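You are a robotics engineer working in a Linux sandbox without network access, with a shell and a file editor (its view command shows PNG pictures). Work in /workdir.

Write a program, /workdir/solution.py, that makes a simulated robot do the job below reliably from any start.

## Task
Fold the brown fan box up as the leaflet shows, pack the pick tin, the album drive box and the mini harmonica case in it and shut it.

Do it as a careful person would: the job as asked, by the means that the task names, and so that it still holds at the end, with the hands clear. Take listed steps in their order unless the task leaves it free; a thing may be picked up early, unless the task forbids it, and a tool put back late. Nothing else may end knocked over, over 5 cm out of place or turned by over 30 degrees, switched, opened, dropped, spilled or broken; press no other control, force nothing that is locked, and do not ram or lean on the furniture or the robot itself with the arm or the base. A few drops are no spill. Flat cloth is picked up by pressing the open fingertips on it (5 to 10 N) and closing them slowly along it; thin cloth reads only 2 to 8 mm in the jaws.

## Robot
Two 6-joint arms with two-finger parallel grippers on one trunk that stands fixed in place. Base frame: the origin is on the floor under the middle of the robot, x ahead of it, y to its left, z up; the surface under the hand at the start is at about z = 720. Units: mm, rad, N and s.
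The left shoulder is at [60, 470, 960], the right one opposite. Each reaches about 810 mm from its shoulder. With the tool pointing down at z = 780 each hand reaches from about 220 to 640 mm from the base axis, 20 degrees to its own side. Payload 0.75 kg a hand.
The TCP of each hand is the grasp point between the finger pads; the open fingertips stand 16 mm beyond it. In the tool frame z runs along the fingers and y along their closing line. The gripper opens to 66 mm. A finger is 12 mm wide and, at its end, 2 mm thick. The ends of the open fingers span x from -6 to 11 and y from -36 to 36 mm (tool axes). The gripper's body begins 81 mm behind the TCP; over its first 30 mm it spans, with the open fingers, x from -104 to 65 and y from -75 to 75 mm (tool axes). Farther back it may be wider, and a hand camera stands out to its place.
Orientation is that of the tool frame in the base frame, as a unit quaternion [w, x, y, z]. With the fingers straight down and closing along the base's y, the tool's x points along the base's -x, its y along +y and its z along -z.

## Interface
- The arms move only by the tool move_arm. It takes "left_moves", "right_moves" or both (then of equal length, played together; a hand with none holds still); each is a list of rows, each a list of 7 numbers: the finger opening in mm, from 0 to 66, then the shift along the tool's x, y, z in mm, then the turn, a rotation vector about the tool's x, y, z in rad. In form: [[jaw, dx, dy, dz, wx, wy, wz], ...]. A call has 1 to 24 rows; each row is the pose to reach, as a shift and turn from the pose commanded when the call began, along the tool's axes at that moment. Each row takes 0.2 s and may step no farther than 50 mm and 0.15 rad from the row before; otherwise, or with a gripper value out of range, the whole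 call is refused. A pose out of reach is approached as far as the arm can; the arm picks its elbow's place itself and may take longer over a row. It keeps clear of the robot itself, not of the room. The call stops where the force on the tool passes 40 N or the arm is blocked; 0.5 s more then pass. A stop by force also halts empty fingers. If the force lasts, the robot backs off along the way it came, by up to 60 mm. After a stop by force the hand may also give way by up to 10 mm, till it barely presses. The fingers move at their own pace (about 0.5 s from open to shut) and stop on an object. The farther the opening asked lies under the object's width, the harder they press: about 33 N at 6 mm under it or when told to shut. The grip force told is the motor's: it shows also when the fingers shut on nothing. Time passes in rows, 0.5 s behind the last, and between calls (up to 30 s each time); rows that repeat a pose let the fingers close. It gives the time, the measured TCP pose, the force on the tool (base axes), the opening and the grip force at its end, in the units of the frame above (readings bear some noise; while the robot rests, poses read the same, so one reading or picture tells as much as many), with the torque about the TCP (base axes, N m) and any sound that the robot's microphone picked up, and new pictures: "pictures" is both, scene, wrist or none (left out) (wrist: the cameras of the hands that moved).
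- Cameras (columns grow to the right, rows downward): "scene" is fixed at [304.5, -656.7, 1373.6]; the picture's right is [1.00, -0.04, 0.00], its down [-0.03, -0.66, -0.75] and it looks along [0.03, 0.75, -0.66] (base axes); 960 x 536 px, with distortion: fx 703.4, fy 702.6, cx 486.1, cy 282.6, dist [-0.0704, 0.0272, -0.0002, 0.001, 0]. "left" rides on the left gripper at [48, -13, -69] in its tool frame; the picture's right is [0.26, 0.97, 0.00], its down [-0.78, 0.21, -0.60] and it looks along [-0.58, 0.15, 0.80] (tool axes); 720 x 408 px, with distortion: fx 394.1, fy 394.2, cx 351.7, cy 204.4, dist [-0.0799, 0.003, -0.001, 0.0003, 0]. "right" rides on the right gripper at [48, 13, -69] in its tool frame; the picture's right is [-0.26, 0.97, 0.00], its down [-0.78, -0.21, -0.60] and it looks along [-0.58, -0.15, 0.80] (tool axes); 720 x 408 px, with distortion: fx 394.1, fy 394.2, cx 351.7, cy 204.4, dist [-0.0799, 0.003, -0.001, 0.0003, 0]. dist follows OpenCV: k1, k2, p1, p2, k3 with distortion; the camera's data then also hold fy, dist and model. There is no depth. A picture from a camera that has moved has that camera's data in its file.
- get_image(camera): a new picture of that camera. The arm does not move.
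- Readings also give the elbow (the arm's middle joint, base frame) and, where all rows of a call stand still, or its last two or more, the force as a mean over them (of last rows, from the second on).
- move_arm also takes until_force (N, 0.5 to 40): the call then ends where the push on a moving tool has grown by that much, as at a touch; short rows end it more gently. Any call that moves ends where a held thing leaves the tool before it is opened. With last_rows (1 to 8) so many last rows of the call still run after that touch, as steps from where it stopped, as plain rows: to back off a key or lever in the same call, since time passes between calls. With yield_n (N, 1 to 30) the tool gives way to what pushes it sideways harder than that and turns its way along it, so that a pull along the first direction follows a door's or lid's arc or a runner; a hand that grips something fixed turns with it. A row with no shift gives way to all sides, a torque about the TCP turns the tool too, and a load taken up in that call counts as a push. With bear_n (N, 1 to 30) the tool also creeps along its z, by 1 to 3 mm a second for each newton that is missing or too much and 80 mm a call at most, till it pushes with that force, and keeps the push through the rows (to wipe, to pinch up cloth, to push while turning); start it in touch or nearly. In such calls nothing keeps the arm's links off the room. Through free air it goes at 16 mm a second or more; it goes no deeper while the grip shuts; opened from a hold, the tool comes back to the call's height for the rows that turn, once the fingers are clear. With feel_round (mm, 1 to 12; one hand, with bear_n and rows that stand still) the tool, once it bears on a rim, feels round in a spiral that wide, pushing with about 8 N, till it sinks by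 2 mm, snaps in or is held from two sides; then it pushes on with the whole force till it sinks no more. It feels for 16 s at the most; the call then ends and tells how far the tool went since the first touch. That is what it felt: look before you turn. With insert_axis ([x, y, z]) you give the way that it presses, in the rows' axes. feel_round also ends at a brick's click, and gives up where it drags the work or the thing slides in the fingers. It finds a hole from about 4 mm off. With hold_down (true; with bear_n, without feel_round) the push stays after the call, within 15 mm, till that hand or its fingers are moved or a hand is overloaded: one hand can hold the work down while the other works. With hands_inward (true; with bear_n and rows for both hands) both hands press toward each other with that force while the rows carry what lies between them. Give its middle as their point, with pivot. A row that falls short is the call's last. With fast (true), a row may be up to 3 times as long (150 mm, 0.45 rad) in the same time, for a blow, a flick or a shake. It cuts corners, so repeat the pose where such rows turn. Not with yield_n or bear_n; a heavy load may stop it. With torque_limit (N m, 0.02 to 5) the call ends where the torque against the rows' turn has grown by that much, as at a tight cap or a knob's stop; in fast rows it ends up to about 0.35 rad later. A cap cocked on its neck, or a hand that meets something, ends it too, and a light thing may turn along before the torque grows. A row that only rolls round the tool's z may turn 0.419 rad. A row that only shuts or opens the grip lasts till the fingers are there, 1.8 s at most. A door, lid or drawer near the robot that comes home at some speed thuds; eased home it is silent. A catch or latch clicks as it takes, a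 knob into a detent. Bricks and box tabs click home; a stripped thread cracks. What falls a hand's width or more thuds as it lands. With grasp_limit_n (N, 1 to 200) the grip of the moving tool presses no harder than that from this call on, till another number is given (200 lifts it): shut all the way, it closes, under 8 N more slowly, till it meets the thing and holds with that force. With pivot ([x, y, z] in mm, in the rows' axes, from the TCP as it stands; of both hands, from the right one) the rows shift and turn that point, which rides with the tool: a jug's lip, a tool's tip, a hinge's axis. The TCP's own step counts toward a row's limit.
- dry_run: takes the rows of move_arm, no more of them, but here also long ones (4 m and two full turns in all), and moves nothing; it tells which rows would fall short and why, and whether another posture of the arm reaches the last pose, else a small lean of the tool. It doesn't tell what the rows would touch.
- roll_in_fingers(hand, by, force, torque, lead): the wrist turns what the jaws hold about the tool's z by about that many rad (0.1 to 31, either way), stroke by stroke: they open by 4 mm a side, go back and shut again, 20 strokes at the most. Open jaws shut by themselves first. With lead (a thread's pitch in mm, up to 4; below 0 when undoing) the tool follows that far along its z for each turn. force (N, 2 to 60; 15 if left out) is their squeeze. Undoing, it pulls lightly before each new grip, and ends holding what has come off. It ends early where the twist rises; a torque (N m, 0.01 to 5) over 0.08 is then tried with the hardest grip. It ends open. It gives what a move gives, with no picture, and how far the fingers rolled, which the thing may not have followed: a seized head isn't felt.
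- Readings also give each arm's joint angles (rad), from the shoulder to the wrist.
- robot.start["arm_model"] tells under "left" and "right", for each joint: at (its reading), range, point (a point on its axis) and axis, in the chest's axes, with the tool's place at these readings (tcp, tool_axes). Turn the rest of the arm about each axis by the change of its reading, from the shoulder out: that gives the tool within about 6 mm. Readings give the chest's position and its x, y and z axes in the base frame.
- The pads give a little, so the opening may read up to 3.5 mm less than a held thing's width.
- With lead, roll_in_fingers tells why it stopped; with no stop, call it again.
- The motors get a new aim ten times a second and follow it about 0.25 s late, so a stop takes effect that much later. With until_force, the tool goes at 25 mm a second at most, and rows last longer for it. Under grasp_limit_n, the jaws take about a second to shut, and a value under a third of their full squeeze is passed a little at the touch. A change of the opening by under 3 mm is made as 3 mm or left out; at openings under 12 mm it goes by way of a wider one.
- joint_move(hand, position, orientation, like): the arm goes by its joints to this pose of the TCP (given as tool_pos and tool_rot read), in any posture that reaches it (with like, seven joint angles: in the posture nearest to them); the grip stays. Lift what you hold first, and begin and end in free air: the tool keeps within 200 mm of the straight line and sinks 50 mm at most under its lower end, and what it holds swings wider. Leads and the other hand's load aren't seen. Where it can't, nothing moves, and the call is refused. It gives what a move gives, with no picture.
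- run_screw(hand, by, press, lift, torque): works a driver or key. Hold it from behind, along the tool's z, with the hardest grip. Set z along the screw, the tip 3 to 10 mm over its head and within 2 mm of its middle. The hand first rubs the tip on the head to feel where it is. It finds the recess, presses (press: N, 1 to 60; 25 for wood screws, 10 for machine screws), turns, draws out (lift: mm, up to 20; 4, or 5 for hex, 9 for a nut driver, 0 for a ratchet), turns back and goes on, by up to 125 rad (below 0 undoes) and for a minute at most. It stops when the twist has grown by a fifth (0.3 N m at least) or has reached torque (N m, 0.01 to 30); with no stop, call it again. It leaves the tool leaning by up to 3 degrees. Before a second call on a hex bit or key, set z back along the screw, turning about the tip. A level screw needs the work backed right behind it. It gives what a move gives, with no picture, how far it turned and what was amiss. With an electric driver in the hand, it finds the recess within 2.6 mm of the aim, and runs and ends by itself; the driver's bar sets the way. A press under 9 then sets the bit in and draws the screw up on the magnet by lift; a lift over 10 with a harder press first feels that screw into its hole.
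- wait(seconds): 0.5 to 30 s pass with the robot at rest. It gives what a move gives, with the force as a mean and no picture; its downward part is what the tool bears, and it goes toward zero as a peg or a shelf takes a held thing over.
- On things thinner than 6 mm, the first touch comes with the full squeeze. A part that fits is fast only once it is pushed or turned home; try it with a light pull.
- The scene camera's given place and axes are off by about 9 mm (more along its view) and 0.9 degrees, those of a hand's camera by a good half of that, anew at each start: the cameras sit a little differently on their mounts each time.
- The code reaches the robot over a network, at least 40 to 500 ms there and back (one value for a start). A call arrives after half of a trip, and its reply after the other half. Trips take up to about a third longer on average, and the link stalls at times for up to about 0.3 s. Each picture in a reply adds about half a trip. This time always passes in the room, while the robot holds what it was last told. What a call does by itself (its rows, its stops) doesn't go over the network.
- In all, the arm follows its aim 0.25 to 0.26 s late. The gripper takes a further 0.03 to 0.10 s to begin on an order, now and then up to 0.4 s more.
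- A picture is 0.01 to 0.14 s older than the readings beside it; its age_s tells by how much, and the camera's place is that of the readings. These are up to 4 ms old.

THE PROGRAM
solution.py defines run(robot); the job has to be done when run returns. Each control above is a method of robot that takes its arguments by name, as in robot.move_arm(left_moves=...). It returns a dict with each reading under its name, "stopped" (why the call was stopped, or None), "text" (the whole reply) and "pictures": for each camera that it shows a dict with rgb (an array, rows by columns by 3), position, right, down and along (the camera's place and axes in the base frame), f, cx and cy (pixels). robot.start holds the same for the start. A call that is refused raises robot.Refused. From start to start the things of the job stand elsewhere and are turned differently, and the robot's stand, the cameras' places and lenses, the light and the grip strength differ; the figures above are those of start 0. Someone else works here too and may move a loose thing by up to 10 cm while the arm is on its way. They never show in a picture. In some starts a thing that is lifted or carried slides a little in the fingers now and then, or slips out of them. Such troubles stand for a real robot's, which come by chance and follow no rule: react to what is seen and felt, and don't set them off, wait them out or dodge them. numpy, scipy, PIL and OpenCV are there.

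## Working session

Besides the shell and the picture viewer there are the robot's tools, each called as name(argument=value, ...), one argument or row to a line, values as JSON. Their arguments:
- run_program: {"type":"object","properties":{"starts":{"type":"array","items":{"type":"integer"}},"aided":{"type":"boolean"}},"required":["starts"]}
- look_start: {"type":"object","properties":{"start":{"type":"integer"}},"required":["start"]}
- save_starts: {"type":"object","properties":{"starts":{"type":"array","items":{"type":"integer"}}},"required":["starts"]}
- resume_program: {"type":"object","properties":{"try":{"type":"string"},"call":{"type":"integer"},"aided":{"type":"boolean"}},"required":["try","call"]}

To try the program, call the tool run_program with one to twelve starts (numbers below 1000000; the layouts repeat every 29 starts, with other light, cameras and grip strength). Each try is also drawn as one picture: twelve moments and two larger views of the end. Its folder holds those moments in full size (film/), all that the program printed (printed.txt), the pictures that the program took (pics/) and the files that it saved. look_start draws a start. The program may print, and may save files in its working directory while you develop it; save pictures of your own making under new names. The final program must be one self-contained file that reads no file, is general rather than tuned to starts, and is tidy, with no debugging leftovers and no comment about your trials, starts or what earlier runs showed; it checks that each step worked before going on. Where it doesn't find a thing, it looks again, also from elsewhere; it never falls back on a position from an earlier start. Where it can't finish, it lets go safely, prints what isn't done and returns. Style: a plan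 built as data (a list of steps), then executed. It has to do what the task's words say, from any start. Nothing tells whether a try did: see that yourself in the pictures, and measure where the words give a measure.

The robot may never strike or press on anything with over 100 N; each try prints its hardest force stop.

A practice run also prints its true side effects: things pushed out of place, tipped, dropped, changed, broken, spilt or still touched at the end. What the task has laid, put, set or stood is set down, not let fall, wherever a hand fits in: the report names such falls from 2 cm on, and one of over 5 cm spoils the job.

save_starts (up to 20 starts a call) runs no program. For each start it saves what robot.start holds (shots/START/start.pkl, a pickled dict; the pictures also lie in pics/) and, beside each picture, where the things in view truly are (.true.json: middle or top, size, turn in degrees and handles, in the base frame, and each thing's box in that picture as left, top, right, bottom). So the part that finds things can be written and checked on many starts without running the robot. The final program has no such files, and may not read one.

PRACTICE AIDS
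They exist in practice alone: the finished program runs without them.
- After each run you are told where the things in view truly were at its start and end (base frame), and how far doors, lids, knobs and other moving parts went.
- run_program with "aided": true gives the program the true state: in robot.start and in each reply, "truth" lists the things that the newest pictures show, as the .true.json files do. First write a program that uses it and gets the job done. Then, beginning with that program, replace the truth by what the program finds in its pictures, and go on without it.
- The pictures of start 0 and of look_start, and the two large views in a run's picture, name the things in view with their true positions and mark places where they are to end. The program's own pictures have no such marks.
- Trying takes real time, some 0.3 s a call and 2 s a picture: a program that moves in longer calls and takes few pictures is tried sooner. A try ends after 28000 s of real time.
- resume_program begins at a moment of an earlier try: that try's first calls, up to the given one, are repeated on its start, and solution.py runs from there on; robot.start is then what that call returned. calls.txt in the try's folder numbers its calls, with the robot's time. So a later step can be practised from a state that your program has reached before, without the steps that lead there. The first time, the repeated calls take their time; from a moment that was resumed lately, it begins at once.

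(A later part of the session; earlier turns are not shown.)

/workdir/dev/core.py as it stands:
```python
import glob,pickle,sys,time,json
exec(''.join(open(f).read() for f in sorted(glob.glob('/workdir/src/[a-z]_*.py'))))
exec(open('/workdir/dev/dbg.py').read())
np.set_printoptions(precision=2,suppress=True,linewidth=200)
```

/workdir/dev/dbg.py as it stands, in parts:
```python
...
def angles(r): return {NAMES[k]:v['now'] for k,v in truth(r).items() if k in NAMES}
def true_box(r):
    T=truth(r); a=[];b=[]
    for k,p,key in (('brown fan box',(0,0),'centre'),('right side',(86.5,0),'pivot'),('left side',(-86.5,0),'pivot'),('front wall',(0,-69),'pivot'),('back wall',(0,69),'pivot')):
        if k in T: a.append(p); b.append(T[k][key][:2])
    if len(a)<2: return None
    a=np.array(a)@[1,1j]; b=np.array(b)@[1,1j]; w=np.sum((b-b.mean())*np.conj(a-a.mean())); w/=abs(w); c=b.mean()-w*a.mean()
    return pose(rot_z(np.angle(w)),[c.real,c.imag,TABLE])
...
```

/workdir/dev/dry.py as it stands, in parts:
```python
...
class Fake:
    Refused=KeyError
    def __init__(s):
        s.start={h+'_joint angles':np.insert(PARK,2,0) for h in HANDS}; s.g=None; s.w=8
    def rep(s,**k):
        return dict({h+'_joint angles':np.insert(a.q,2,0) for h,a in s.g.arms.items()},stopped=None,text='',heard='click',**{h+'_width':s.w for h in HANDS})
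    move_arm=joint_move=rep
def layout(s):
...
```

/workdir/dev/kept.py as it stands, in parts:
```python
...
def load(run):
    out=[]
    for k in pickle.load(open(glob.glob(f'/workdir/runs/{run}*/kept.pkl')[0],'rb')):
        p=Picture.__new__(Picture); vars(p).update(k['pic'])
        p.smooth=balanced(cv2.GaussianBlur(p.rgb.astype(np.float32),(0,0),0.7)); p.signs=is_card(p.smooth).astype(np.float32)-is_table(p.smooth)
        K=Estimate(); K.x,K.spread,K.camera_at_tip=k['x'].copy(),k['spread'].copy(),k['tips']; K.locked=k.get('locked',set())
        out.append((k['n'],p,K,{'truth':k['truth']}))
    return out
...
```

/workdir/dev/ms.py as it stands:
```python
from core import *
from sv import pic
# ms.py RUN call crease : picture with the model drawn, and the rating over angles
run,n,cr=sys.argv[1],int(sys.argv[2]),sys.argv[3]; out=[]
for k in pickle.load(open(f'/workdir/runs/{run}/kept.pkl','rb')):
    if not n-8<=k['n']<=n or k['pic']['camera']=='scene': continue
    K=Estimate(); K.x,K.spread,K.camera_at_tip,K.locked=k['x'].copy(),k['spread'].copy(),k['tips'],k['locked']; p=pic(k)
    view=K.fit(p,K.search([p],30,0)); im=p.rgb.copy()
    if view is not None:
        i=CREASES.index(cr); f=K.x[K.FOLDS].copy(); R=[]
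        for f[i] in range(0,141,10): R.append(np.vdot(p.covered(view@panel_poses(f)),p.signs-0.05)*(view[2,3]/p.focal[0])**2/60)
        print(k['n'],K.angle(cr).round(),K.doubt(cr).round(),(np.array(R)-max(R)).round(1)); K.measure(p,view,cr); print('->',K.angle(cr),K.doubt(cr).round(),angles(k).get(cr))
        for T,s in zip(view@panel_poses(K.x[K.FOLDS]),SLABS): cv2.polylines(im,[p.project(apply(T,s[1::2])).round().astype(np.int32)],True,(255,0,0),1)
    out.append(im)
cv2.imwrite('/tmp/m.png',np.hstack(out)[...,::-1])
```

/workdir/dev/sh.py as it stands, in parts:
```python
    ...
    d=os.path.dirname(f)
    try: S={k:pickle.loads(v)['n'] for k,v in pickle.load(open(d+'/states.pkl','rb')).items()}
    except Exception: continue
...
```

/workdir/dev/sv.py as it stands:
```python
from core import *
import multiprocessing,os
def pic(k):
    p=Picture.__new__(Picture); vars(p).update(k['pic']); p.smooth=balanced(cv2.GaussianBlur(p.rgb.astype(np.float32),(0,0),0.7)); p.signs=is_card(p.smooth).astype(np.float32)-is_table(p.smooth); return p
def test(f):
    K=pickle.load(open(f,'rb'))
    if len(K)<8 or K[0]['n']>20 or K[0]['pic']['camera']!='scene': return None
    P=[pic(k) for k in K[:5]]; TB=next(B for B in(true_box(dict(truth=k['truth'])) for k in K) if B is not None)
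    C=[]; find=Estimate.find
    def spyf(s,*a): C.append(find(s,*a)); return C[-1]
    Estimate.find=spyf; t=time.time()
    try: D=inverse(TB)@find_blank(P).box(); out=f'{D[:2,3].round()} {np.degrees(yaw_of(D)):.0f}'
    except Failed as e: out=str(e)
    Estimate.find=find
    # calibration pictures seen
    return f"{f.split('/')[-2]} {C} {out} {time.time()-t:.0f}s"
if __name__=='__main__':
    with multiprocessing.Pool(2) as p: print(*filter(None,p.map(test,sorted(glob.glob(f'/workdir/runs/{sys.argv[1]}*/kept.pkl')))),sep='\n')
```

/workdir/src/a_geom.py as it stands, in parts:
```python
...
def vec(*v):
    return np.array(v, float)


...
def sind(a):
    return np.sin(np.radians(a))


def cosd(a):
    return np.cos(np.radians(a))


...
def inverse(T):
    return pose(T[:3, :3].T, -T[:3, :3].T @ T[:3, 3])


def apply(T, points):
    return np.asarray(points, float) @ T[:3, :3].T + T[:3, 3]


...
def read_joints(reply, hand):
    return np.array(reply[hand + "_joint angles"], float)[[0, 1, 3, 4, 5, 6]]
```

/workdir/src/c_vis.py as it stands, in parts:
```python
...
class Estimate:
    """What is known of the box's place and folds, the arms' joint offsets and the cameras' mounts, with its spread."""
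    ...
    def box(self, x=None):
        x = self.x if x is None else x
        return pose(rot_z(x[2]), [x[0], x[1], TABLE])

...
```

```bash
cd /workdir && cat src/c_vis.py
```

```text
# ------------------------------------------------------------------ vision

MOUNT = {"left": pose(turn([-0.5431, -0.4181, 1.2643]), [48.3, -12.9, -69.2]),
         "right": pose(turn([-0.4483, -0.5825, 1.7589]), [48.3, 12.9, -69.2])}


class Picture:
    """A picture with its lens, and the joint readings that go with it."""

    def __init__(self, reply, camera):
        data = reply["pictures"][camera]
        self.camera, self.rgb = camera, np.asarray(data["rgb"])
        self.focal = vec(data["f"], data.get("fy", data["f"]))
        self.centre = vec(data["cx"], data["cy"])
        self.dist = np.asarray(data.get("dist", np.zeros(5)), float)
        u, _, v = np.linalg.svd(np.c_[data["right"], data["down"], data["along"]])
        self.stated = pose(u @ v, data["position"])
        self.q = read_joints(reply, camera) if camera in HANDS else None
        self.width = reply[camera + "_width"] if camera in HANDS else None
        self.smooth = balanced(cv2.GaussianBlur(self.rgb.astype(np.float32), (0, 0), 0.7))
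        self.signs = is_card(self.smooth).astype(np.float32) - is_table(self.smooth)

    def project(self, points):
        """Pixels of points in the camera's frame; those far outside the view land outside the picture."""
        z = np.maximum(points[..., 2], 1e-3)
        x, y = np.clip(points[..., 0] / z, -1.5, 1.5), np.clip(points[..., 1] / z, -1.0, 1.0)
        k1, k2, p1, p2, k3 = self.dist
        r = x * x + y * y
        return np.stack([x * k + 2 * p1 * x * y + p2 * (r + 2 * x * x),
                         y * k + p1 * (r + 2 * y * y) + 2 * p2 * x * y], -1) * self.focal + self.centre

    def sample(self, uv, image=None):
        uv = uv.astype(np.float32)
        return cv2.remap(self.smooth if image is None else image, uv[..., 0], uv[..., 1], cv2.INTER_LINEAR,
                         borderMode=cv2.BORDER_CONSTANT, borderValue=(np.nan,) * 4)

    def covered(self, poses):
        """A mask of what the panels cover, given their poses in the camera's frame."""
        mask = np.zeros(self.signs.shape, np.float32)
        for T, slab in zip(poses, SLABS):
            corners = apply(T, slab)
            uv = self.project(np.r_[corners, (corners + np.roll(corners, 2, 0)) / 2])
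            cv2.fillConvexPoly(mask, cv2.convexHull(np.round(uv * 8).astype(np.int32)), 1.0, shift=3)
        return mask

    def silhouette(self, poses, wanted):
        """The wanted panels' edge samples on the box's silhouette: panels, points, pixels and outward normals."""
        R = poses[EDGE_PANEL, :3, :3]
        under, outward = placed(poses, EDGE_PANEL, EDGE_POINT), np.einsum("nij,nj->ni", R, EDGE_NORMAL)
        uv, n = self.normals(under, np.cross(outward, R[:, :, 2]), outward)
        over = self.project(under + R[:, :, 2] * CARD)
        top = (((over - uv) * n).sum(1) > 0)[:, None]
        uv = np.where(top, over, uv)
        free = (self.sample(uv[:, None] + n[:, None] * vec(2.5, 6)[:, None], self.covered(poses)) < 0.5).all(1)
        free &= wanted[EDGE_PANEL]
        return EDGE_PANEL[free], (EDGE_POINT + top * EZ * CARD)[free], uv[free], n[free]

    def dashes(self, lines, period):
        """How strongly the flutes show along the best of these lines, whose points are 1 mm apart."""
        red = np.nan_to_num(self.sample(self.project(lines))[..., 0])
        wave = np.exp(2j * np.pi * np.arange(red.shape[1]) / period)
        level = cv2.blur(red, (round(period), 1))
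        return (np.abs(((red - level) / np.maximum(level, 50)) @ wave) ** 2).max() / len(wave)

    def normals(self, points, along, outward):
        """Pixels of edge points and the edges' outward normals there; all given in the camera's frame."""
        uv = self.project(points)
        t = self.project(points + along * 0.5) - uv
        n = np.c_[t[:, 1], -t[:, 0]] / (np.linalg.norm(t, axis=1)[:, None] + 1e-9)
        return uv, n * np.sign(((self.project(points + outward * 0.5) - uv) * n).sum(1))[:, None]

    def find_edges(self, uv, n, span, score):
        """The best edge within span pixels along each normal. score rates the colour profiles:
        it is given a function that tells the colours so many pixels outside the candidate."""
        margin = 18
        s = np.arange(-2 * span - margin, 2 * span + margin + 1) * 0.5
        profile = self.sample(uv[:, None] + n[:, None] * s[None, :, None])
        index = np.arange(margin, len(s) - margin)
        strength, valid = score(lambda px: profile[:, index + int(2 * px)])
        strength = np.nan_to_num(strength)
        rating = np.where(valid, strength, 0) * (1 - 0.3 * (s[index] / span) ** 2)
        best, rows = rating.argmax(1), np.arange(len(uv))
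        found = (rating[rows, best] > 10) & (best > 0) & (best < len(index) - 1)
        best = np.clip(best, 1, len(index) - 2)
        a, b, c = (strength[rows, best + k] for k in (-1, 0, 1))
        fine = np.clip(0.5 * (a - c) / np.minimum(a - 2 * b + c, -1e-6), -1, 1)
        return found, uv + n * (s[index][best] + 0.5 * fine)[:, None]


def redness(rgb):
    return np.log((rgb[..., 0] + 4) / (rgb[..., 1] + 4))


def yellowness(rgb):
    return np.log((rgb[..., 1] + 4) / (rgb[..., 2] + 4))


def balanced(rgb):
    """A picture without its camera's colour cast, going by the green of the table."""
    green = rgb[(yellowness(rgb) - redness(rgb) > 0.18) & (redness(rgb) < -0.03) & (yellowness(rgb) > 0) & (rgb[..., 1] > 50)]
    if len(green) < 3000:
        return rgb
    table = np.median(green, 0)
    return rgb * np.exp(np.clip([-0.17 - redness(table), 0, yellowness(table) - 0.15], -0.12, 0.12)).astype(np.float32)


def is_card(rgb):
    return (redness(rgb) > 0.08) & (rgb[..., 0] > 50) & (np.abs(yellowness(rgb) - 0.3) < 0.2)


def is_table(rgb):
    return (redness(rgb) < -0.08) & (rgb[..., 1] > 36) & (yellowness(rgb) > 0)


def is_yellow(rgb):
    return (rgb[..., 0] > 70) & (redness(rgb) > 0) & (yellowness(rgb) > 0.48)


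def is_white(rgb, least):
    return (rgb.min(-1) > least) & (yellowness(rgb) < 0.17) & (np.abs(redness(rgb) - 0.02) < 0.1)


def is_blue(rgb):
    return (rgb[..., 2] > 55) & (yellowness(rgb) < -0.13) & (redness(rgb) < -0.06)


ITEMS = {"pick tin": (60, 42, 17), "album drive box": (75, 36, 18), "mini harmonica case": (80, 30, 21)}  # yellow, white, blue
Item = namedtuple("Item", "pose length width height")


def card_to_table(at):
    inside = np.any([is_card(at(-px)) for px in (2, 4, 6)], 0)
    outside = np.any([is_table(at(px)) for px in (2, 4, 6)], 0)
    return 100 * (redness(at(-1)) - redness(at(1))), inside & outside


def finger_to_card(at):
    return at(1)[..., 0] - at(-1)[..., 0], is_card(at(3)) & (at(-3)[..., 0] < 0.55 * at(3)[..., 0])


def robust_fit(residuals, x, information, centre, scale, steps=3):
    """Gauss-Newton steps on Cauchy-weighted residuals with a Gaussian prior. Gives x and its information."""
    delta = 1e-3 / np.sqrt(np.diag(information))
    r = residuals(x)
    J = np.array([(residuals(x + d * e) - r) / d for d, e in zip(delta, np.eye(len(x)))]).T
    start, base = x, r
    for _ in range(steps * 3):
        r = base + J @ (x - start)
        w = 0.25 / (scale ** 2 + r ** 2)
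        total = information + (J.T * w) @ J
        x = x - np.linalg.solve(total, J.T @ (w * r) + information @ (x - centre))
    return x, total


def finger_outline(width):
    """Points on the fingers' outlines near their tips, with the edges' directions and outward sides."""
    points, along, outward = [], [], []
    for s in (-1, 1):
        near, far = vec(10.5, s * width / 2, 16), vec(0.7, s * width / 2, 16)
        edges = [(far, near - far, EZ, np.linspace(0.15, 0.85, 12)),
                 (far, vec(-0.18, 0, -1), -EX, np.linspace(2, 26, 12)),
                 (near + (0, s * 1.45, 0), vec(0.23, s * 0.29, -1), vec(1, s, 0), np.linspace(3, 22, 10))]
        for origin, direction, side, steps in edges:
            points += [origin + direction * u for u in steps]
            along += [unit(direction)] * len(steps)
            outward += [side] * len(steps)
    return np.array(points), np.array(along), np.array(outward)


def fit_fingers(pictures):
    """The pose of a hand's camera in the frame of its fingertips, from pictures of the fingers over card."""
    hand = pictures[0].camera
    x, information = np.zeros(6), np.diag(1 / vec(0.012, 0.012, 0.012, 5, 5, 5) ** 2)

    def to_camera(x):
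        return inverse(MOUNT[hand] @ nudge(x))

    for span in (70, 50, 30, 16, 8, 4, 3):
        T, seen = to_camera(x), []
        for picture in pictures:
            points, along, outward = finger_outline(picture.width)
            uv, n = picture.normals(apply(T, points), along @ T[:3, :3].T, outward @ T[:3, :3].T)
            found, edge = picture.find_edges(uv, n, span, finger_to_card)
            seen.append((points[found], edge[found], n[found]))
        points, edge, n = (np.concatenate(part) for part in zip(*seen))
        if len(points) < 40:
            return None

        def residuals(x):
            return ((pictures[0].project(apply(to_camera(x), points)) - edge) * n).sum(1)

        x, _ = robust_fit(residuals, x, information, 0, span / 5)
    if np.median(np.abs(residuals(x))) > 1.2:
        return None
    return pose(p=-TIP) @ MOUNT[hand] @ nudge(x)


class Estimate:
    """What is known of the box's place and folds, the arms' joint offsets and the cameras' mounts, with its spread."""
    BOX, SCENE, FOLDS, SIZE = slice(0, 3), slice(3, 9), slice(45, 59), 59
    ARM = {"left": slice(9, 27), "right": slice(27, 45)}
    ARM_SPREAD = [0.02, 0.025, 0.025, 0.05, 0.04, 0.04] + [0.004] * 3 + [2.5] * 3 + [0.02] * 3 + [5] * 3

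    def __init__(self, place=(380, 150, 0)):
        self.x = np.r_[place, np.zeros(self.SIZE - 3)]
        self.spread = np.diag(np.r_[40, 40, 0.2, [0.012] * 3, [7] * 3, self.ARM_SPREAD * 2, [0.05] * 14] ** 2)
        self.camera_at_tip = {hand: pose(p=-TIP) @ MOUNT[hand] for hand in HANDS}
        self.locked = set()

    def box(self, x=None):
        x = self.x if x is None else x
        return pose(rot_z(x[2]), [x[0], x[1], TABLE])

    def loosen_box(self, shift, degrees):
        """The box may have moved by so much, and what is folded may have given a little."""
        self.spread[self.BOX, self.BOX] += np.diag(vec(shift, shift, np.radians(degrees)) ** 2)
        for crease in CREASES:
            if abs(self.angle(crease)) > 1 and crease not in self.locked:
                self.expect(crease, self.angle(crease), max(self.doubt(crease), 2.5))

    def lock(self, angles):
        """These creases are now held at these angles by other panels."""
        for crease, angle in angles.items():
            self.expect(crease, angle, 0.7)
            self.locked.add(crease)

    def expect(self, crease, angle, doubt):
        """A crease should now have that angle, give or take doubt."""
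        k = self.FOLDS.start + CREASES.index(crease)
        self.spread[k], self.spread[:, k] = 0, 0
        self.x[k], self.spread[k, k] = angle, doubt ** 2

    def angle(self, crease):
        return self.x[self.FOLDS.start + CREASES.index(crease)]

    def doubt(self, crease):
        return np.sqrt(np.diag(self.spread)[self.FOLDS.start + CREASES.index(crease)])

    def sure(self, panel):
        return panel == "floor" or self.doubt(panel) < 6 and self.sure(PANELS[panel][0])

    def arm_terms(self, hand, x=None):
        a = (self.x if x is None else x)[self.ARM[hand]]
        middle = vec(380, 0, TABLE)
        return a[:6], pose(p=middle) @ nudge(a[6:12]) @ pose(p=-middle), MOUNT[hand] @ nudge(a[12:])

    def hand_camera(self, hand, q, x=None):
        offsets, base, mount = self.arm_terms(hand, x)
        return base @ chain(hand, q + offsets)[0] @ mount

    def camera(self, picture, x=None):
        if picture.camera in HANDS:
            return self.hand_camera(picture.camera, picture.q, x)
        return picture.stated @ nudge((self.x if x is None else x)[self.SCENE])

    def tip(self, hand, q):
        return self.hand_camera(hand, q) @ inverse(self.camera_at_tip[hand])

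    def joints(self, hand, tip, reach=REACH):
        offsets, base, mount = self.arm_terms(hand)
        q = joints_for(hand, inverse(base) @ tip @ self.camera_at_tip[hand] @ inverse(mount), reach)
        return None if q is None or np.any(np.abs(q - offsets)[3:] > 3.02) else q - offsets

    def search(self, pictures, reach, swing):
        """The place (x, y, yaw) at which the box covers most card and least table,
        within reach (mm) and swing (degrees) of where it is thought to be."""
        points = placed(panel_poses(self.x[self.FOLDS]), FACE_PANEL, FACE_POINT)
        views = [(picture, inverse(self.camera(picture))) for picture in pictures]

        def best(middle, reach, step, yaw):
            line = np.arange(-reach, reach + 1, step)
            grid = np.array([(middle[0] + a, middle[1] + b, TABLE) for a in line for b in line])
            world = grid[:, None] + points @ rot_z(yaw).T
            score = sum(np.nan_to_num(picture.sample(picture.project(apply(T, world)), picture.signs)).mean(1)
                        for picture, T in views)
            score -= 1e-4 * np.linalg.norm(grid[:, :2] - self.x[:2], axis=1) + 0.01 * abs(yaw - self.x[2])
            return score.max(), *grid[score.argmax(), :2], yaw

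        coarse = sorted(best(self.x, reach, 15, self.x[2] + np.radians(a)) for a in np.arange(-swing, swing + 1, 10))
        return vec(*max(best(found[1:], 20, 4, found[3] + np.radians(a))
                        for found in coarse[-1 - swing // 40:] for a in np.arange(-7.5, 8, 2.5))[1:])

    def fit(self, picture, place):
        """Fit the edges of the panels that are not in doubt, starting with the box at place. Gives the box's
        pose in the camera's frame and takes the fit in; or None where the picture does not bear it out."""
        wobble = vec(0.006, 0.006, 0.004, 0.8, 0.8, 0.8) * (1 if picture.camera in HANDS else 0.1)
        centre = np.r_[self.x, np.zeros(6)]
        information = np.diag(np.r_[np.zeros(self.SIZE), 1 / wobble ** 2])
        information[:self.SIZE, :self.SIZE] = np.linalg.inv(self.spread)
        sure = np.array([self.sure(panel) for panel in PANELS])

        def view(x):
            return inverse(self.camera(picture, x) @ nudge(x[self.SIZE:])) @ self.box(x)

        def residuals(x):
            moved = placed(view(x) @ panel_poses(x[self.FOLDS]), panels[found], points[found])
            return ((picture.project(moved) - edge[found]) * n[found]).sum(1)

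        x = np.r_[place, centre[3:]]
        for span in (24, 16, 10, 6, 4, 3):
            panels, points, uv, n = picture.silhouette(view(x) @ panel_poses(x[self.FOLDS]), sure)
            found, edge = picture.find_edges(uv, n, span, card_to_table) if len(uv) else ([], None)
            if np.sum(found) < 15:
                return None
            x, total = robust_fit(residuals, x, information, centre, span / 5)
        inside, outside = picture.sample(uv[None] + n * vec(-5, 5)[:, None, None], picture.signs)
        agree, against = (np.abs(residuals(x)) < 1.5).sum(), ((inside < -0.5) | (outside > 0.5)).sum()
        surprise = (x - centre) @ information @ (x - centre)
        self.note = f"{picture.camera[0]}{agree}/{against}/{surprise:.0f}"
        if agree < 35 or against > 0.35 * agree or surprise > 60:
            return None
        self.x, self.spread = x[:self.SIZE], np.linalg.inv(total)[:self.SIZE, :self.SIZE]
        return view(x)

    def measure(self, picture, view, crease):
        """Try a crease at all angles: its panels should cover card, not table, and show flutes at their edge."""
        k, folds = CREASES.index(crease), self.x[self.FOLDS].copy()
        angles, rating = np.arange(-70.0 * ("ear" in crease), 140, 1.5), []
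        pixel, period = (view[2, 3] / picture.focal[0]) ** 2, FLUTES.get(crease[:-1])
        for folds[k] in angles:
            poses = view @ panel_poses(folds)
            flutes = picture.dashes(apply(poses[k + 1], fluted_edge(crease)), period) if period else 0
            rating.append(np.vdot(picture.covered(poses), picture.signs - 0.05) * pixel / 60 + 4 * flutes)
        rating = np.array(rating) - 2 * np.log1p(((angles - self.angle(crease)) / self.doubt(crease)) ** 2 / 3)
        best, weights = angles[rating.argmax()], np.exp(rating - rating.max())
        doubt = np.sqrt(np.average((angles - best) ** 2, weights=weights) + 4)
        if doubt < min(12, self.doubt(crease)) or np.interp(self.angle(crease), angles, weights) < 0.02:
            self.expect(crease, best, doubt)

    def see(self, picture, reach=30, swing=0):
        """Take in a picture if it shows the box about where it is thought to be."""
        view = self.fit(picture, self.search([picture], reach, swing))
        for crease in CREASES:
            if view is not None and picture.camera in HANDS and self.doubt(crease) >= 6:
                self.measure(picture, view, crease)
        return view is not None

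    def find(self, pictures, reach, swing):
        """Search for a box that may be anywhere nearby. Gives the number of pictures that bear the find out."""
        before = self.x.copy(), self.spread.copy()
        self.x[self.BOX] = self.search(pictures, reach, swing)
        self.loosen_box(25, 8)
        count = sum(self.see(picture, 45, 10) for picture in pictures)
        if not count:
            self.x, self.spread = before
        return count

    def top_view(self, picture, xs, ys, height=0.0, image=None):
        """A picture's colours, or an image made from it, on a level grid; rows go with x."""
        grid = np.stack(np.broadcast_arrays(xs[:, None], ys[None], TABLE + height), -1)
        return picture.sample(picture.project(apply(inverse(self.camera(picture)), grid)), image)

    def obstacles(self, pictures):
        """Points that cover all but the free table and the flat blank."""
        xs, ys = np.arange(210, 680, 3.0), np.arange(-450, 660, 3.0)
        grid = np.stack(np.broadcast_arrays(xs[:, None], ys[None], TABLE), -1)
        blank = inland(apply(inverse(self.box()), grid)) > -3
        views = [self.top_view(picture, xs, ys) for picture in pictures]
        taken = (~np.any([is_table(view) | is_card(view) & blank for view in views], 0)).astype(np.uint8)
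        return grid[taken & cv2.dilate(cv2.erode(taken, np.ones((11, 11))), np.ones((19, 19))) > 0]

    def footprints(self, picture, white):
        """The rectangles (corners x, y) on which bright or coloured things stand, each with the share that every
        item's colour has of it. A footprint is what an outline covers at the height of both its foot and its top."""
        camera, rgb = self.camera(picture)[:3, 3], picture.smooth
        xs, ys = camera[0] + np.arange(-280.0, 280), camera[1] + np.arange(-280.0, 280)
        layers = np.dstack([is_yellow(rgb), is_white(rgb, white), is_blue(rgb)]).astype(np.float32)
        solid = cv2.morphologyEx(cv2.morphologyEx(layers.max(2), cv2.MORPH_OPEN, np.ones((2, 2))), cv2.MORPH_CLOSE, np.ones((7, 7)))
        foot, top = (self.top_view(picture, xs, ys, z, solid) > 0.5 for z in (8, 22))
        colours = np.nan_to_num(self.top_view(picture, xs, ys, 22, layers))
        for outline in cv2.findContours((foot & top).astype(np.uint8), cv2.RETR_EXTERNAL, cv2.CHAIN_APPROX_SIMPLE)[0]:
            if 700 < cv2.contourArea(cv2.convexHull(outline)) < 4500:
                corners = cv2.boxPoints(cv2.minAreaRect(outline))
                inside = cv2.fillPoly(np.zeros(top.shape, np.uint8), [np.round(corners).astype(np.int32)], 1) > 0
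                yield corners[:, ::-1] + (xs[0], ys[0]), colours[inside].mean(0)

    def find_items(self, picture):
        """The items that lie in full view, flat or on their sides."""
        found = []
        for white in (90, 135, 190):
            for corners, shares in self.footprints(picture, white):
                short, long = sorted((corners[1] - corners[0], corners[2] - corners[1]), key=np.linalg.norm)
                T = pose(rot_z(np.arctan2(long[1], long[0]) % np.pi), (*corners.mean(0), TABLE + 4))
                for share, (name, (length, *across)) in zip(shares, ITEMS.items()):
                    for (width, height), rarity in ((across, 0), (across[::-1], 1)):
                        misfit = abs(np.linalg.norm(long) + 1 - length) / 5 + abs(np.linalg.norm(short) + 1 - width) / 3
                        if misfit < 3.2 and share > 0.04 and share + 0.4 * shares[1] > 0.25:
                            found.append((misfit + rarity - 3 * share, name, Item(T, length, width, height)))
        items = {}
        for _, name, item in sorted(found, key=lambda each: each[0]):
            if name not in items and all(np.linalg.norm((item.pose - other.pose)[:3, 3]) > 15 for other in items.values()):
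                items[name] = item
        return items


def find_blank(pictures):
    """A first estimate. The blank's outline is much the same end for end, so both ways round are tried."""
    box = Estimate(Estimate().search(pictures, 225, 180)).box()
    trials = [Estimate((*B[:2, 3], yaw_of(B))) for B in (box, box @ about(BLANK_MIDDLE, EZ, 180))]
    counts = [known.find(pictures, 45, 20) for known in trials]
    if max(counts) < 2:
        raise Failed("the flat box is not to be seen")
    return trials[np.argmax(counts)]
```

View /tmp/m.png

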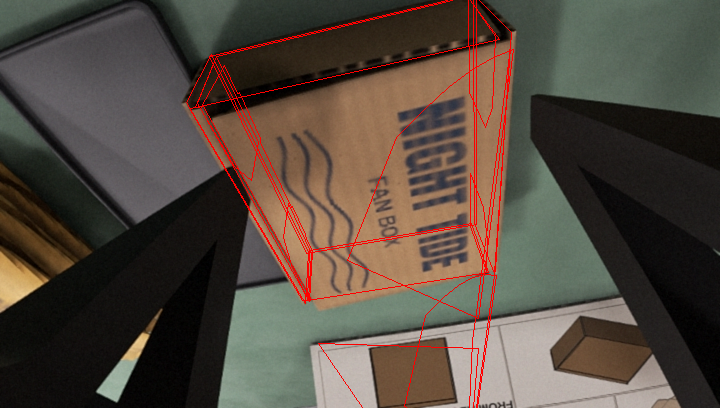

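```bash
cd /workdir/dev && diff <(sed -n '/def before_flap/,/def withdraw/p' ../keep/src_2225/e_job.py) <(sed -n '/def before_flap/,/def withdraw/p' ../src/e_job.py); cat > sh2.py <<'E'
from core import *
import os
u=lambda a:vec(cosd(a),sind(a))
def edge(a): return vec(69,1)+48*u(a['back'])+128.4*u(a['back']+a['lid'])+39.6*u(a['back']+a['lid']+a['flap'])
for f in sorted(glob.glob(f'/workdir/runs/{sys.argv[1]}/log.pkl')):
    d=os.path.dirname(f)
    try: S={k:pickle.loads(v)['n'] for k,v in pickle.load(open(d+'/states.pkl','rb')).items()}
    except Exception: continue
    if 'shut' not in S: continue
    L=[l for l in pickle.load(open(f,'rb')) if l['n']>S['shut']]
    for i,l in enumerate(L[:-2]):
        a=angles(l['r']); p=angles(L[i-1]['r'])
        if l['hs']==['right'] and L[i-1]['hs']==['right'] and L[i-2]['hs']==['left'] and L[i+1]['hs']==['left'] and l['name']=='move_arm' and 'flap' in a and a['flap']>60:
            K=Estimate(); K.x,K.camera_at_tip=l['known']; TB=true_box(l['r'])
            if TB is None or 'back' not in a or 'lid' not in a: continue
            tip=lambda m,h,B:(inverse(B)@K.tip(h,read_joints(m['r'],h)))[1:3,3]
            T0=true_box(L[i-1]['r']); T00=true_box(L[0]['r']); off=(inverse(K.box())@T00)[1,3]; mv=(inverse(T00)@T0)[1,3]
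            t0=tip(L[i-1],'right',K.box()); t=tip(l,'right',K.box())
            print(d[14:],f"off {off:.0f} mv {mv:.0f} pre tot {p['back']+p['lid']:.0f} flap {p['flap']:.0f} edge",edge(p).round(),'L',tip(L[i-2],'left',K.box()).round(),'R',t0.round(),'-> R',t.round(),'edge',edge(a).round(),'flap',round(a['flap']),f"mv {(inverse(T0)@TB)[1,3]:.0f}")
            break
E
python sh2.py '0[78]*'
```

```text
4,5c4,5
<     def shut(self):
<         self.bring(WORK_X, self.pack_y, True)
---
>     def lower_lid(self):
>         """The left hand pushes the lid over, while the right fingers guide its flap in behind the front wall."""
11c11
<         self.move(left=[self.on_lid(90, lid, 73 + (lid - 42) / 3, 42, 2.5, 8) for lid in (48, 54, 60, 64, 64)])
---
>         self.move(left=[self.on_lid(90, lid, 73 + (lid - 42) / 3, 42, 2.5, 8) for lid in (48, 54, 60, 66, 66)])
15c15,18
<         self.move(left=[self.on_lid(90, lid, 81, 42, 4, 4) for lid in (68, 72, 75, 77, 77)])
---
>         for angles in ((69, 72, 72), (75, 77, 77)):
>             self.move(left=[self.on_lid(90, lid, 81, 42, 4, 4) for lid in angles])
>             if (self.tip("left") - self.goal("left"))[2, 3] > 11:
>                 raise Failed("the lid will not go down")
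19,21c22,35
<         for crease, angle in (("back", 88), ("flap", 86), ("back ear+", 90), ("back ear-", 90)):
<             self.known.expect(crease, angle, 2)
<         self.check("right", (0, 0), "lid", 88, 76, **FROM_ASIDE)
---
> 
>     def shut(self):
>         self.bring(WORK_X, self.pack_y, True)
>         try:
>             self.lower_lid()
>             for crease, angle in (("back", 88), ("flap", 86), ("back ear+", 90), ("back ear-", 90)):
>                 self.known.expect(crease, angle, 2)
>             self.check("right", (0, 0), "lid", 88, 76, **FROM_ASIDE)
>         except Failed:
>             for crease, sprung_back in (("back", 48), ("lid", 38), ("flap", 56)):
>                 self.known.expect(crease, sprung_back, 12)
>             raise
> 
>     def press_lid(self):
072_start1 off 2 mv -3 pre tot 154 flap 48 edge [-84.  90.] L [-1. 82.] R [-86.  81.] -> R [-59.  57.] edge [-59.  71.] flap 98 mv -2
072_start12 off -1 mv -4 pre tot 153 flap 49 edge [-82.  93.] L [-1. 83.] R [-87.  80.] -> R [-60.  57.] edge [-60.  77.] flap 94 mv -2
072_start28 off -2 mv -3 pre tot 154 flap 49 edge [-83.  91.] L [-1. 82.] R [-87.  81.] -> R [-60.  55.] edge [-60.  72.] flap 96 mv -1
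072_start9 off 1 mv -3 pre tot 154 flap 49 edge [-83.  91.] L [-2. 84.] R [-87.  79.] -> R [-60.  55.] edge [-61.  71.] flap 94 mv -0
084_start32 off -1 mv -5 pre tot 154 flap 46 edge [-84.  92.] L [-1. 81.] R [-86.  80.] -> R [-59.  56.] edge [-58.  73.] flap 99 mv -2
084_start40 off 4 mv 0 pre tot 155 flap 48 edge [-84.  88.] L [-2. 84.] R [-85.  79.] -> R [-60.  56.] edge [-60.  67.] flap 97 mv -0
084_start55 off 4 mv -4 pre tot 152 flap 50 edge [-82.  93.] L [-1. 84.] R [-87.  80.] -> R [-59.  56.] edge [-60.  76.] flap 95 mv -2
085_start33 off 1 mv -4 pre tot 152 flap 46 edge [-82.  98.] L [-1. 83.] R [-87.  80.] -> R [-62.  55.] edge [-62.  80.] flap 90 mv -1
085_start34 off 2 mv -2 pre tot 155 flap 49 edge [-84.  88.] L [-1. 83.] R [-86.  80.] -> R [-58.  57.] edge [-58.  68.] flap 100 mv -1
085_start35 off 3 mv -8 pre tot 152 flap 49 edge [-82.  94.] L [-1. 82.] R [-87.  80.] -> R [-59.  56.] edge [-60.  77.] flap 94 mv -2
085_start37 off 2 mv 0 pre tot 155 flap 48 edge [-84.  88.] L [-0. 82.] R [-87.  80.] -> R [-58.  56.] edge [-57.  68.] flap 101 mv -2
085_start43 off 0 mv -2 pre tot 154 flap 45 edge [-85.  91.] L [-1. 83.] R [-86.  81.] -> R [-61.  56.] edge [-61.  71.] flap 95 mv -1
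085_start44 off -2 mv 0 pre tot 155 flap 48 edge [-84.  87.] L [-1. 82.] R [-87.  79.] -> R [-61.  55.] edge [-59.  68.] flap 98 mv -1
085_start47 off -1 mv -4 pre tot 152 flap 47 edge [-83.  95.] L [-0. 82.] R [-87.  80.] -> R [-59.  54.] edge [-59.  76.] flap 96 mv -1
085_start48 off 3 mv -4 pre tot 153 flap 49 edge [-83.  92.] L [ 1. 83.] R [-87.  80.] -> R [-61.  57.] edge [-60.  74.] flap 94 mv -1
085_start49 off 1 mv -0 pre tot 154 flap 46 edge [-84.  93.] L [-0. 82.] R [-88.  80.] -> R [-58.  55.] edge [-57.  73.] flap 100 mv -2
085_start50 off -3 mv -3 pre tot 154 flap 49 edge [-83.  91.] L [-0. 82.] R [-85.  80.] -> R [-58.  57.] edge [-57.  72.] flap 100 mv -2
086_start13 off -2 mv -0 pre tot 156 flap 48 edge [-85.  84.] L [-2. 81.] R [-86.  81.] -> R [-59.  57.] edge [-57.  63.] flap 102 mv -1
086_start17 off 3 mv -3 pre tot 155 flap 51 edge [-84.  86.] L [-2. 81.] R [-87.  80.] -> R [-56.  57.] edge [-53.  66.] flap 108 mv -1
086_start23 off -0 mv -7 pre tot 155 flap 50 edge [-84.  87.] L [-2. 80.] R [-86.  79.] -> R [-58.  57.] edge [-54.  67.] flap 106 mv -1
086_start24 off 1 mv -3 pre tot 157 flap 49 edge [-85.  82.] L [-2. 80.] R [-88.  79.] -> R [-58.  58.] edge [-55.  62.] flap 105 mv -1
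086_start25 off 4 mv -3 pre tot 155 flap 48 edge [-84.  87.] L [-2. 82.] R [-87.  80.] -> R [-58.  57.] edge [-56.  68.] flap 102 mv -2
086_start27 off 0 mv 0 pre tot 156 flap 48 edge [-85.  85.] L [-2. 80.] R [-87.  80.] -> R [-58.  57.] edge [-55.  64.] flap 105 mv -1
086_start33 off 1 mv -3 pre tot 155 flap 50 edge [-84.  87.] L [-2. 82.] R [-86.  80.] -> R [-58.  58.] edge [-58.  68.] flap 100 mv -1
086_start38 off -2 mv -4 pre tot 156 flap 46 edge [-85.  88.] L [-4. 81.] R [-87.  82.] -> R [-59.  56.] edge [-58.  66.] flap 100 mv -1
086_start42 off -2 mv -1 pre tot 156 flap 49 edge [-85.  83.] L [-3. 81.] R [-87.  79.] -> R [-59.  57.] edge [-57.  63.] flap 102 mv -1
086_start46 off 2 mv -2 pre tot 156 flap 50 edge [-84.  84.] L [-2. 81.] R [-88.  80.] -> R [-58.  58.] edge [-55.  64.] flap 104 mv -1
086_start57 off -3 mv -3 pre tot 155 flap 50 edge [-84.  86.] L [-1. 80.] R [-86.  81.] -> R [-59.  57.] edge [-56.  66.] flap 102 mv -1
088_start22 off 1 mv -5 pre tot 155 flap 49 edge [-84.  86.] L [-3. 82.] R [-87.  79.] -> R [-59.  56.] edge [-58.  67.] flap 100 mv -1
088_start58 off 2 mv -7 pre tot 155 flap 52 edge [-83.  85.] L [-3. 80.] R [-88.  81.] -> R [-56.  58.] edge [-54.  66.] flap 105 mv -1
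088_start59 off 2 mv -3 pre tot 156 flap 50 edge [-85.  83.] L [-2. 81.] R [-87.  81.] -> R [-57.  59.] edge [-53.  63.] flap 107 mv -1
088_start60 off 5 mv -0 pre tot 157 flap 50 edge [-85.  81.] L [-3. 81.] R [-88.  80.] -> R [-50.  63.] edge [-68.  53.] flap 80 mv 15
088_start61 off -1 mv -2 pre tot 155 flap 48 edge [-84.  86.] L [-2. 80.] R [-85.  80.] -> R [-57.  56.] edge [-55.  64.] flap 105 mv -0
088_start63 off 5 mv 0 pre tot 157 flap 46 edge [-86.  83.] L [-2. 81.] R [-89.  79.] -> R [-57.  57.] edge [-51.  63.] flap 110 mv -2
088_start64 off 2 mv -6 pre tot 155 flap 50 edge [-84.  86.] L [-3. 82.] R [-85.  81.] -> R [-58.  58.] edge [-55.  65.] flap 104 mv 0
088_start65 off -2 mv -2 pre tot 157 flap 51 edge [-84.  82.] L [-2. 81.] R [-86.  80.] -> R [-50.  62.] edge [-66.  54.] flap 83 mv 14
088_start68 off -4 mv -3 pre tot 155 flap 50 edge [-84.  85.] L [-2. 80.] R [-87.  80.] -> R [-57.  58.] edge [-56.  66.] flap 103 mv -2
088_start69 off 4 mv -1 pre tot 156 flap 48 edge [-85.  84.] L [-2. 81.] R [-89.  80.] -> R [-57.  58.] edge [-53.  63.] flap 108 mv -2
088_start70 off -3 mv -4 pre tot 155 flap 51 edge [-84.  85.] L [-2. 80.] R [-87.  80.] -> R [-56.  59.] edge [-52.  66.] flap 108 mv -2
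```

```bash
cd /workdir/dev && ls ../runs/088_start71/pics | sed -n '28,50p' | tr '\n' ' '; ls ../runs/088_start71/film; python - <<'E'
from core import *
for s in (71,22,58,60,61,63,64,69):
    d=f'/workdir/runs/088_start{s}'; S={k:pickle.loads(v)['n'] for k,v in pickle.load(open(d+'/states.pkl','rb')).items()}
    L=[l for l in pickle.load(open(d+'/log.pkl','rb')) if l['n']>S['s+'] and len(l['hs'])==2][:2]
    for l in L:
        K=Estimate(); K.x,K.camera_at_tip=l['known']; q=read_joints(l['r'],'left'); T=K.tip('left',q); G=K.tip('left',l['arms']['left']['q'])
        s_=np.sign(T[0,1]); pts=apply(T,[(x,s_*33,0) for x in(0.7,10.5)])
        print(s,l['n'],'tip',T[:3,3].round(),'err',(T-G)[:3,3].round(1),'corner z',(pts[:,2]-720).round(1),'F',np.round(l['r']['left_ft_force']),'q',q.round(2),'push',l['arms']['left']['push'].round(1))
E
```

```text
031_left.png 033_left.json 033_left.png 061_scene.json 061_scene.png 063_right.json 063_right.png 066_right.json 066_right.png 069_left.json 069_left.png 072_left.json 072_left.png 076_right.json 076_right.png 078_right.json 078_right.png 080_right.json 080_right.png 083_right.json 083_right.png 100_left.json 100_left.png 00_0s.png
01_25s.png
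02_68s.png
03_93s.png
04_127s.png
05_162s.png
06_222s.png
07_275s.png
08_383s.png
09_472s.png
10_616s.png
11_677s.png
71 182 tip [501. 166. 726.] err [-1.1  1.5 -0.4] corner z [1.6 5. ] F [-6.  4. 12.] q [0.47 0.86 1.37 0.45 0.84 1.81] push [0.  0.  0.  6.3]
71 183 tip [489. 162. 727.] err [-8.8 -2.5  0.3] corner z [1.4 4.8] F [10.  1. 10.] q [0.48 0.86 1.38 0.46 0.86 1.8 ] push [-8.  0.  0.  1.]
22 117 tip [500. 106. 723.] err [-0.4  1.1 -4. ] corner z [-2.   1.4] F [ 3. -0.  8.] q [0.55 0.96 1.17 0.48 0.89 1.97] push [0.  0.  0.  6.3]
22 118 tip [495. 110. 723.] err [-1.9  4.3 -3.4] corner z [-1.6  1.7] F [14.  1.  1.] q [0.55 0.95 1.19 0.48 0.89 1.95] push [-8.   0.4  0.   1. ]
58 134 tip [492.  65. 725.] err [-0.9  0.7 -1.7] corner z [0.2 3.6] F [ 2. -3.  9.] q [0.63 1.   1.08 0.42 0.9  2.17] push [0. 0. 0. 6.]
58 135 tip [489.  68. 725.] err [ 0.5  3.4 -1.5] corner z [0.6 4. ] F [19. -2.  1.] q [0.63 0.99 1.1  0.42 0.89 2.14] push [-8. -0.  0.  1.]
60 110 tip [502. 142. 724.] err [-1.   1.5 -2.9] corner z [-0.9  2.6] F [-5.  2.  9.] q [0.5  0.91 1.28 0.42 0.88 1.87] push [0.  0.  0.  6.4]
60 111 tip [499. 147. 724.] err [-0.3  6.1 -2.5] corner z [-0.9  2.5] F [20. -1.  1.] q [0.49 0.9  1.29 0.42 0.89 1.86] push [-8.   0.4  0.   1. ]
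61 129 tip [500. 115. 724.] err [-0.3  2.8 -3.1] corner z [-1.1  2.3] F [ 2. -2. 11.] q [0.51 0.94 1.22 0.54 0.89 1.9 ] push [0.  0.  0.  6.2]
61 130 tip [496. 118. 723.] err [-0.5  5.3 -3.5] corner z [-1.8  1.6] F [25. -4. -0.] q [0.51 0.93 1.23 0.54 0.9  1.88] push [-8.   0.2  0.   1. ]
63 117 tip [495.  76. 724.] err [-0.2  2.3 -3.2] corner z [-1.1  2.3] F [ 3. -2. 10.] q [0.59 0.99 1.1  0.46 0.92 1.99] push [0.  0.  0.  6.2]
63 118 tip [490.  79. 724.] err [-1.2  5.6 -3.1] corner z [-1.3  2. ] F [12.  2. -0.] q [0.58 0.99 1.11 0.46 0.93 1.97] push [-8.   0.3  0.   1. ]
64 119 tip [497.  55. 725.] err [-1.   0.6 -1.6] corner z [0.4 3.8] F [-3.  1. 10.] q [0.63 1.06 0.96 0.39 1.   2.09] push [0.  0.  0.  6.1]
64 120 tip [495.  60. 725.] err [ 0.4  5.2 -1.9] corner z [-0.   3.3] F [14.  2.  2.] q [0.63 1.06 0.97 0.38 1.01 2.08] push [-8.   0.2  0.   1. ]
69 117 tip [494. 103. 725.] err [ 0.5  0.8 -1.4] corner z [0.6 4. ] F [-3.  2.  9.] q [0.56 0.97 1.16 0.43 0.96 2.04] push [0.  0.  0.  6.2]
69 118 tip [491. 107. 725.] err [ 1.7  5.2 -1.7] corner z [0.3 3.7] F [21. -3.  0.] q [0.55 0.96 1.17 0.43 0.96 2.01] push [-8.   0.3  0.   1. ]
```

```bash
cd /workdir/dev && rm -f /tmp/m.png; python ms.py 088_start71 180 side- ; python ed.py 08 w+ w- flap | cut -c1-110 | awk '{print $1,$2,$3,$4,$5,$6,$7,$8}' | column -c 200
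```

```text
175 97.0 0.0 [-64.6 -74.1 -80.9 -82.2 -81.  -76.4 -67.1 -52.2 -32.   -5.9   0.  -32.8 -42.6 -46.1 -44.6]
-> 97.39308066053083 0.0 95.7
180 98.0 1.0 [-41.9 -49.5 -54.5 -56.5 -55.7 -52.7 -46.  -36.2 -23.5  -8.8   0.  -14.7 -21.7 -21.9 -22.8]
-> 97.5278568062745 1.0 95.7bash: column: command not found
```

View /tmp/m.png

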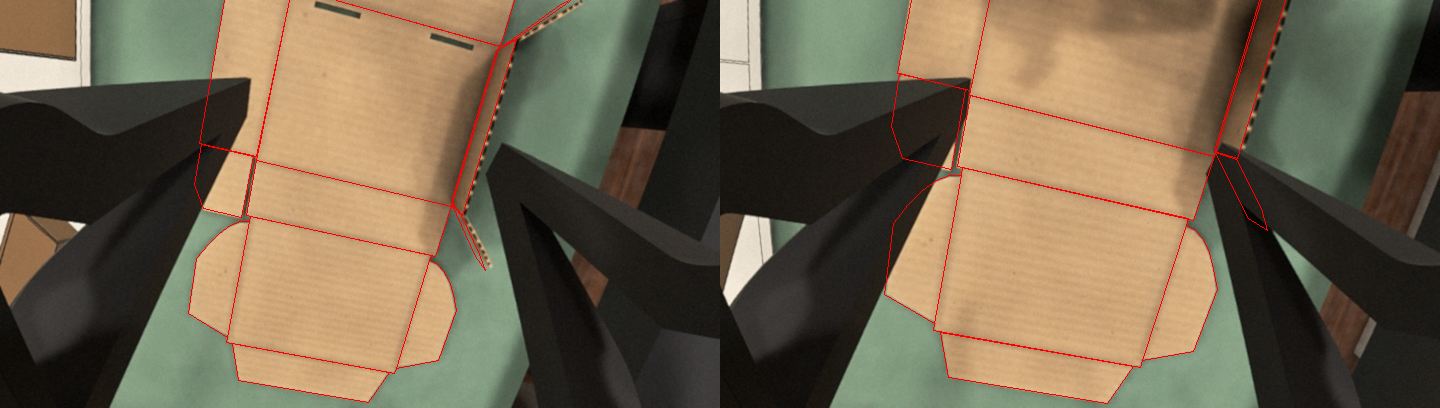

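```bash
cd /workdir/dev && for k in w+ w- flap s+ s-; do python ed.py 08 $k | awk '{printf "%s:%s%s%s  ", $2,$4,$5,substr($6,index($6,")")+1)} END{print ""}' | fold -w 220 | sed "1s/^/$k /"; done
```

```text
w+ 32:(42,-2)(38,-2)56°  40:(45,1)(39,0)54°  44:(44,-0)(40,0)13°  55:(43,-2)(38,-1)55°  33:(43,-1)(40,-0)16°  34:(45,1)(40,1)17°  35:(45,1)(40,2)19°  37:(45,1)(41,1)18°  43:(43,-1)(40,-0)19°  44:(42,-0)(40,1)15°  46:(44,2)(
42,1)18°  47:(43,-1)(40,-1)16°  48:(46,1)(39,0)74°  49:(44,-1)(40,-0)17°  50:(44,-1)(40,-1)19°  13:(42,-0)(41,-0)17°  17:(44,1)(41,1)19°  23:(44,1)(40,2)18°  24:(46,1)(40,2)19°  25:(45,2)(41,2)15°  27:(44,0)(40,1)18°  33
:(45,-0)(40,0)14°  38:(43,1)(40,1)70°  42:(44,1)(41,-0)13°  46:(47,2)(41,1)19°  57:(44,0)(41,1)19°  22:(44,-1)(39,-1)77°  58:(44,1)(40,0)55°  59:(45,1)(42,2)47°  60:(44,-0)(41,0)16°  61:(43,-1)(40,-1)18°  63:(44,-0)(39,-
1)15°  64:(45,1)(41,2)19°  65:(44,1)(41,0)15°  68:(44,0)(40,-0)18°  69:(44,2)(41,2)62°  70:(45,1)(39,1)52°  
w- 32:(45,1)(44,1)41°  40:(45,1)(46,0)39°  44:(47,1)(42,1)1°  55:(46,1)(41,0)1°  33:(45,1)(42,1)34°  34:(46,1)(43,1)38°  35:(45,2)(43,2)34°  37:(46,1)(44,2)37°  43:(46,2)(46,1)38°  44:(46,2)(44,1)35°  46:(46,2)(45,1)32°  47
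:(46,2)(45,1)34°  48:(46,2)(42,2)37°  49:(46,2)(44,2)37°  50:(45,3)(44,2)35°  13:(45,1)(43,2)0°  17:(45,2)(44,1)34°  23:(45,2)(45,2)37°  24:(45,2)(44,2)36°  25:(44,1)(42,0)38°  27:(45,2)(42,2)38°  33:(45,1)(43,1)36°  38:
(46,1)(42,1)40°  42:(47,2)(40,2)0°  46:(46,1)(45,2)32°  57:(45,2)(42,2)37°  13:(45,2)(40,1)0°  22:(45,2)(44,2)33°  58:(45,2)(44,2)39°  59:(47,1)(42,1)49°  60:(46,2)(45,2)35°  61:(45,2)(43,1)37°  63:(46,1)(43,2)38°  64:(4
4,2)(44,2)40°  65:(46,1)(43,2)36°  68:(44,3)(43,3)36°  69:(44,1)(43,1)40°  70:(45,1)(43,0)43°  
flap 32:(44,-0)(37,0)42°  40:(44,-1)(41,-0)50°  55:(44,-1)(38,-1)53°  33:(44,-1)(38,-1)44°  34:(44,-1)(40,-1)50°  35:(43,-0)(40,-0)49°  37:(45,-0)(39,-0)45°  43:(43,-1)(40,-1)53°  44:(45,-1)(38,-0)47°  46:(42,-0)(41,-0)47°  4
7:(43,-1)(40,-0)50°  48:(44,-1)(39,-1)53°  49:(46,-1)(40,-1)46°  50:(44,-0)(38,-0)49°  13:(44,-0)(36,-1)47°  17:(44,-1)(38,-1)47°  23:(44,-0)(38,-1)46°  24:(45,-1)(40,-1)53°  25:(44,-2)(39,-1)50°  27:(45,-1)(38,-1)48°  3
3:(42,-1)(39,-1)52°  38:(44,-1)(40,-1)53°  42:(46,-0)(38,-1)47°  46:(44,0)(38,-1)47°  57:(44,-1)(38,-0)48°  22:(44,-1)(37,-1)53°  58:(45,-0)(38,-0)45°  59:(44,-1)(39,-1)40°  60:(45,-0)(41,-0)48°  61:(44,-1)(36,-1)47°  63
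:(44,-1)(39,-1)48°  64:(44,-0)(42,0)49°  65:(45,0)(39,-1)43°  68:(45,1)(38,-0)45°  69:(46,-1)(40,-1)52°  70:(46,-2)(39,-2)49°  
s+ 32:(52,-1)(49,-2)0°  40:(51,1)(49,1)53°  44:(51,-0)(48,-0)50°  46:(54,0)(51,1)48°  55:(52,-2)(48,-2)50°  33:(53,2)(48,1)9°  34:(53,-1)(48,-0)52°  35:(52,1)(50,1)47°  37:(54,-0)(48,-1)51°  42:(51,-1)(49,-1)53°  43:(52,-1)
(49,-1)54°  44:(51,-0)(48,-0)51°  46:(53,-0)(51,1)49°  47:(51,-2)(48,-1)54°  48:(52,-0)(48,-0)73°  49:(51,-2)(47,-2)52°  50:(51,-3)(46,-2)52°  13:(50,-1)(47,-2)53°  17:(52,0)(49,0)51°  23:(52,1)(49,1)49°  24:(52,2)(51,2)
47°  25:(52,0)(48,0)48°  27:(52,-1)(48,-1)51°  33:(51,1)(46,2)10°  38:(52,1)(48,0)49°  42:(51,-0)(48,-1)53°  46:(52,1)(50,-0)49°  57:(53,-0)(50,-0)52°  22:(51,-2)(46,-2)55°  58:(51,0)(49,0)60°  59:(54,0)(49,-0)53°  60:(5
1,-1)(47,-1)54°  61:(51,-1)(48,-2)52°  63:(52,-1)(47,-2)53°  64:(51,0)(48,-0)50°  65:(51,-1)(49,-1)51°  68:(51,-2)(46,-2)52°  69:(52,0)(50,0)55°  70:(53,-2)(49,-1)54°  71:(51,1)(39,1)0°  
s- 32:(54,2)(52,2)40°  40:(52,1)(51,-0)42°  44:(53,2)(47,1)40°  46:(53,0)(49,-1)44°  55:(54,0)(49,0)50°  33:(54,1)(50,1)38°  34:(54,-1)(47,-0)47°  35:(53,2)(49,2)47°  37:(54,0)(48,-1)61°  42:(53,0)(50,0)45°  43:(55,1)(52,0)
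48°  44:(54,2)(49,1)47°  46:(53,0)(49,0)47°  47:(53,1)(50,1)44°  48:(54,1)(49,1)48°  49:(53,0)(48,1)47°  50:(53,0)(51,-0)46°  13:(54,0)(49,-0)47°  17:(54,0)(50,0)59°  23:(54,1)(49,1)46°  24:(54,1)(50,1)0°  25:(53,-1)(48,
-1)53°  27:(53,1)(48,-0)46°  33:(54,2)(50,1)49°  38:(54,1)(51,0)43°  42:(55,0)(48,-0)43°  46:(54,-0)(50,1)44°  57:(53,1)(50,1)50°  22:(54,2)(51,2)35°  58:(55,2)(51,2)0°  59:(54,1)(51,1)56°  60:(52,2)(51,2)57°  61:(54,1)(
51,0)60°  63:(54,0)(50,1)13°  64:(54,2)(50,2)0°  65:(54,2)(50,1)49°  68:(54,-0)(48,-0)44°  69:(55,0)(51,0)45°  70:(53,1)(51,1)45°  71:(53,0)(52,1)0°  
```

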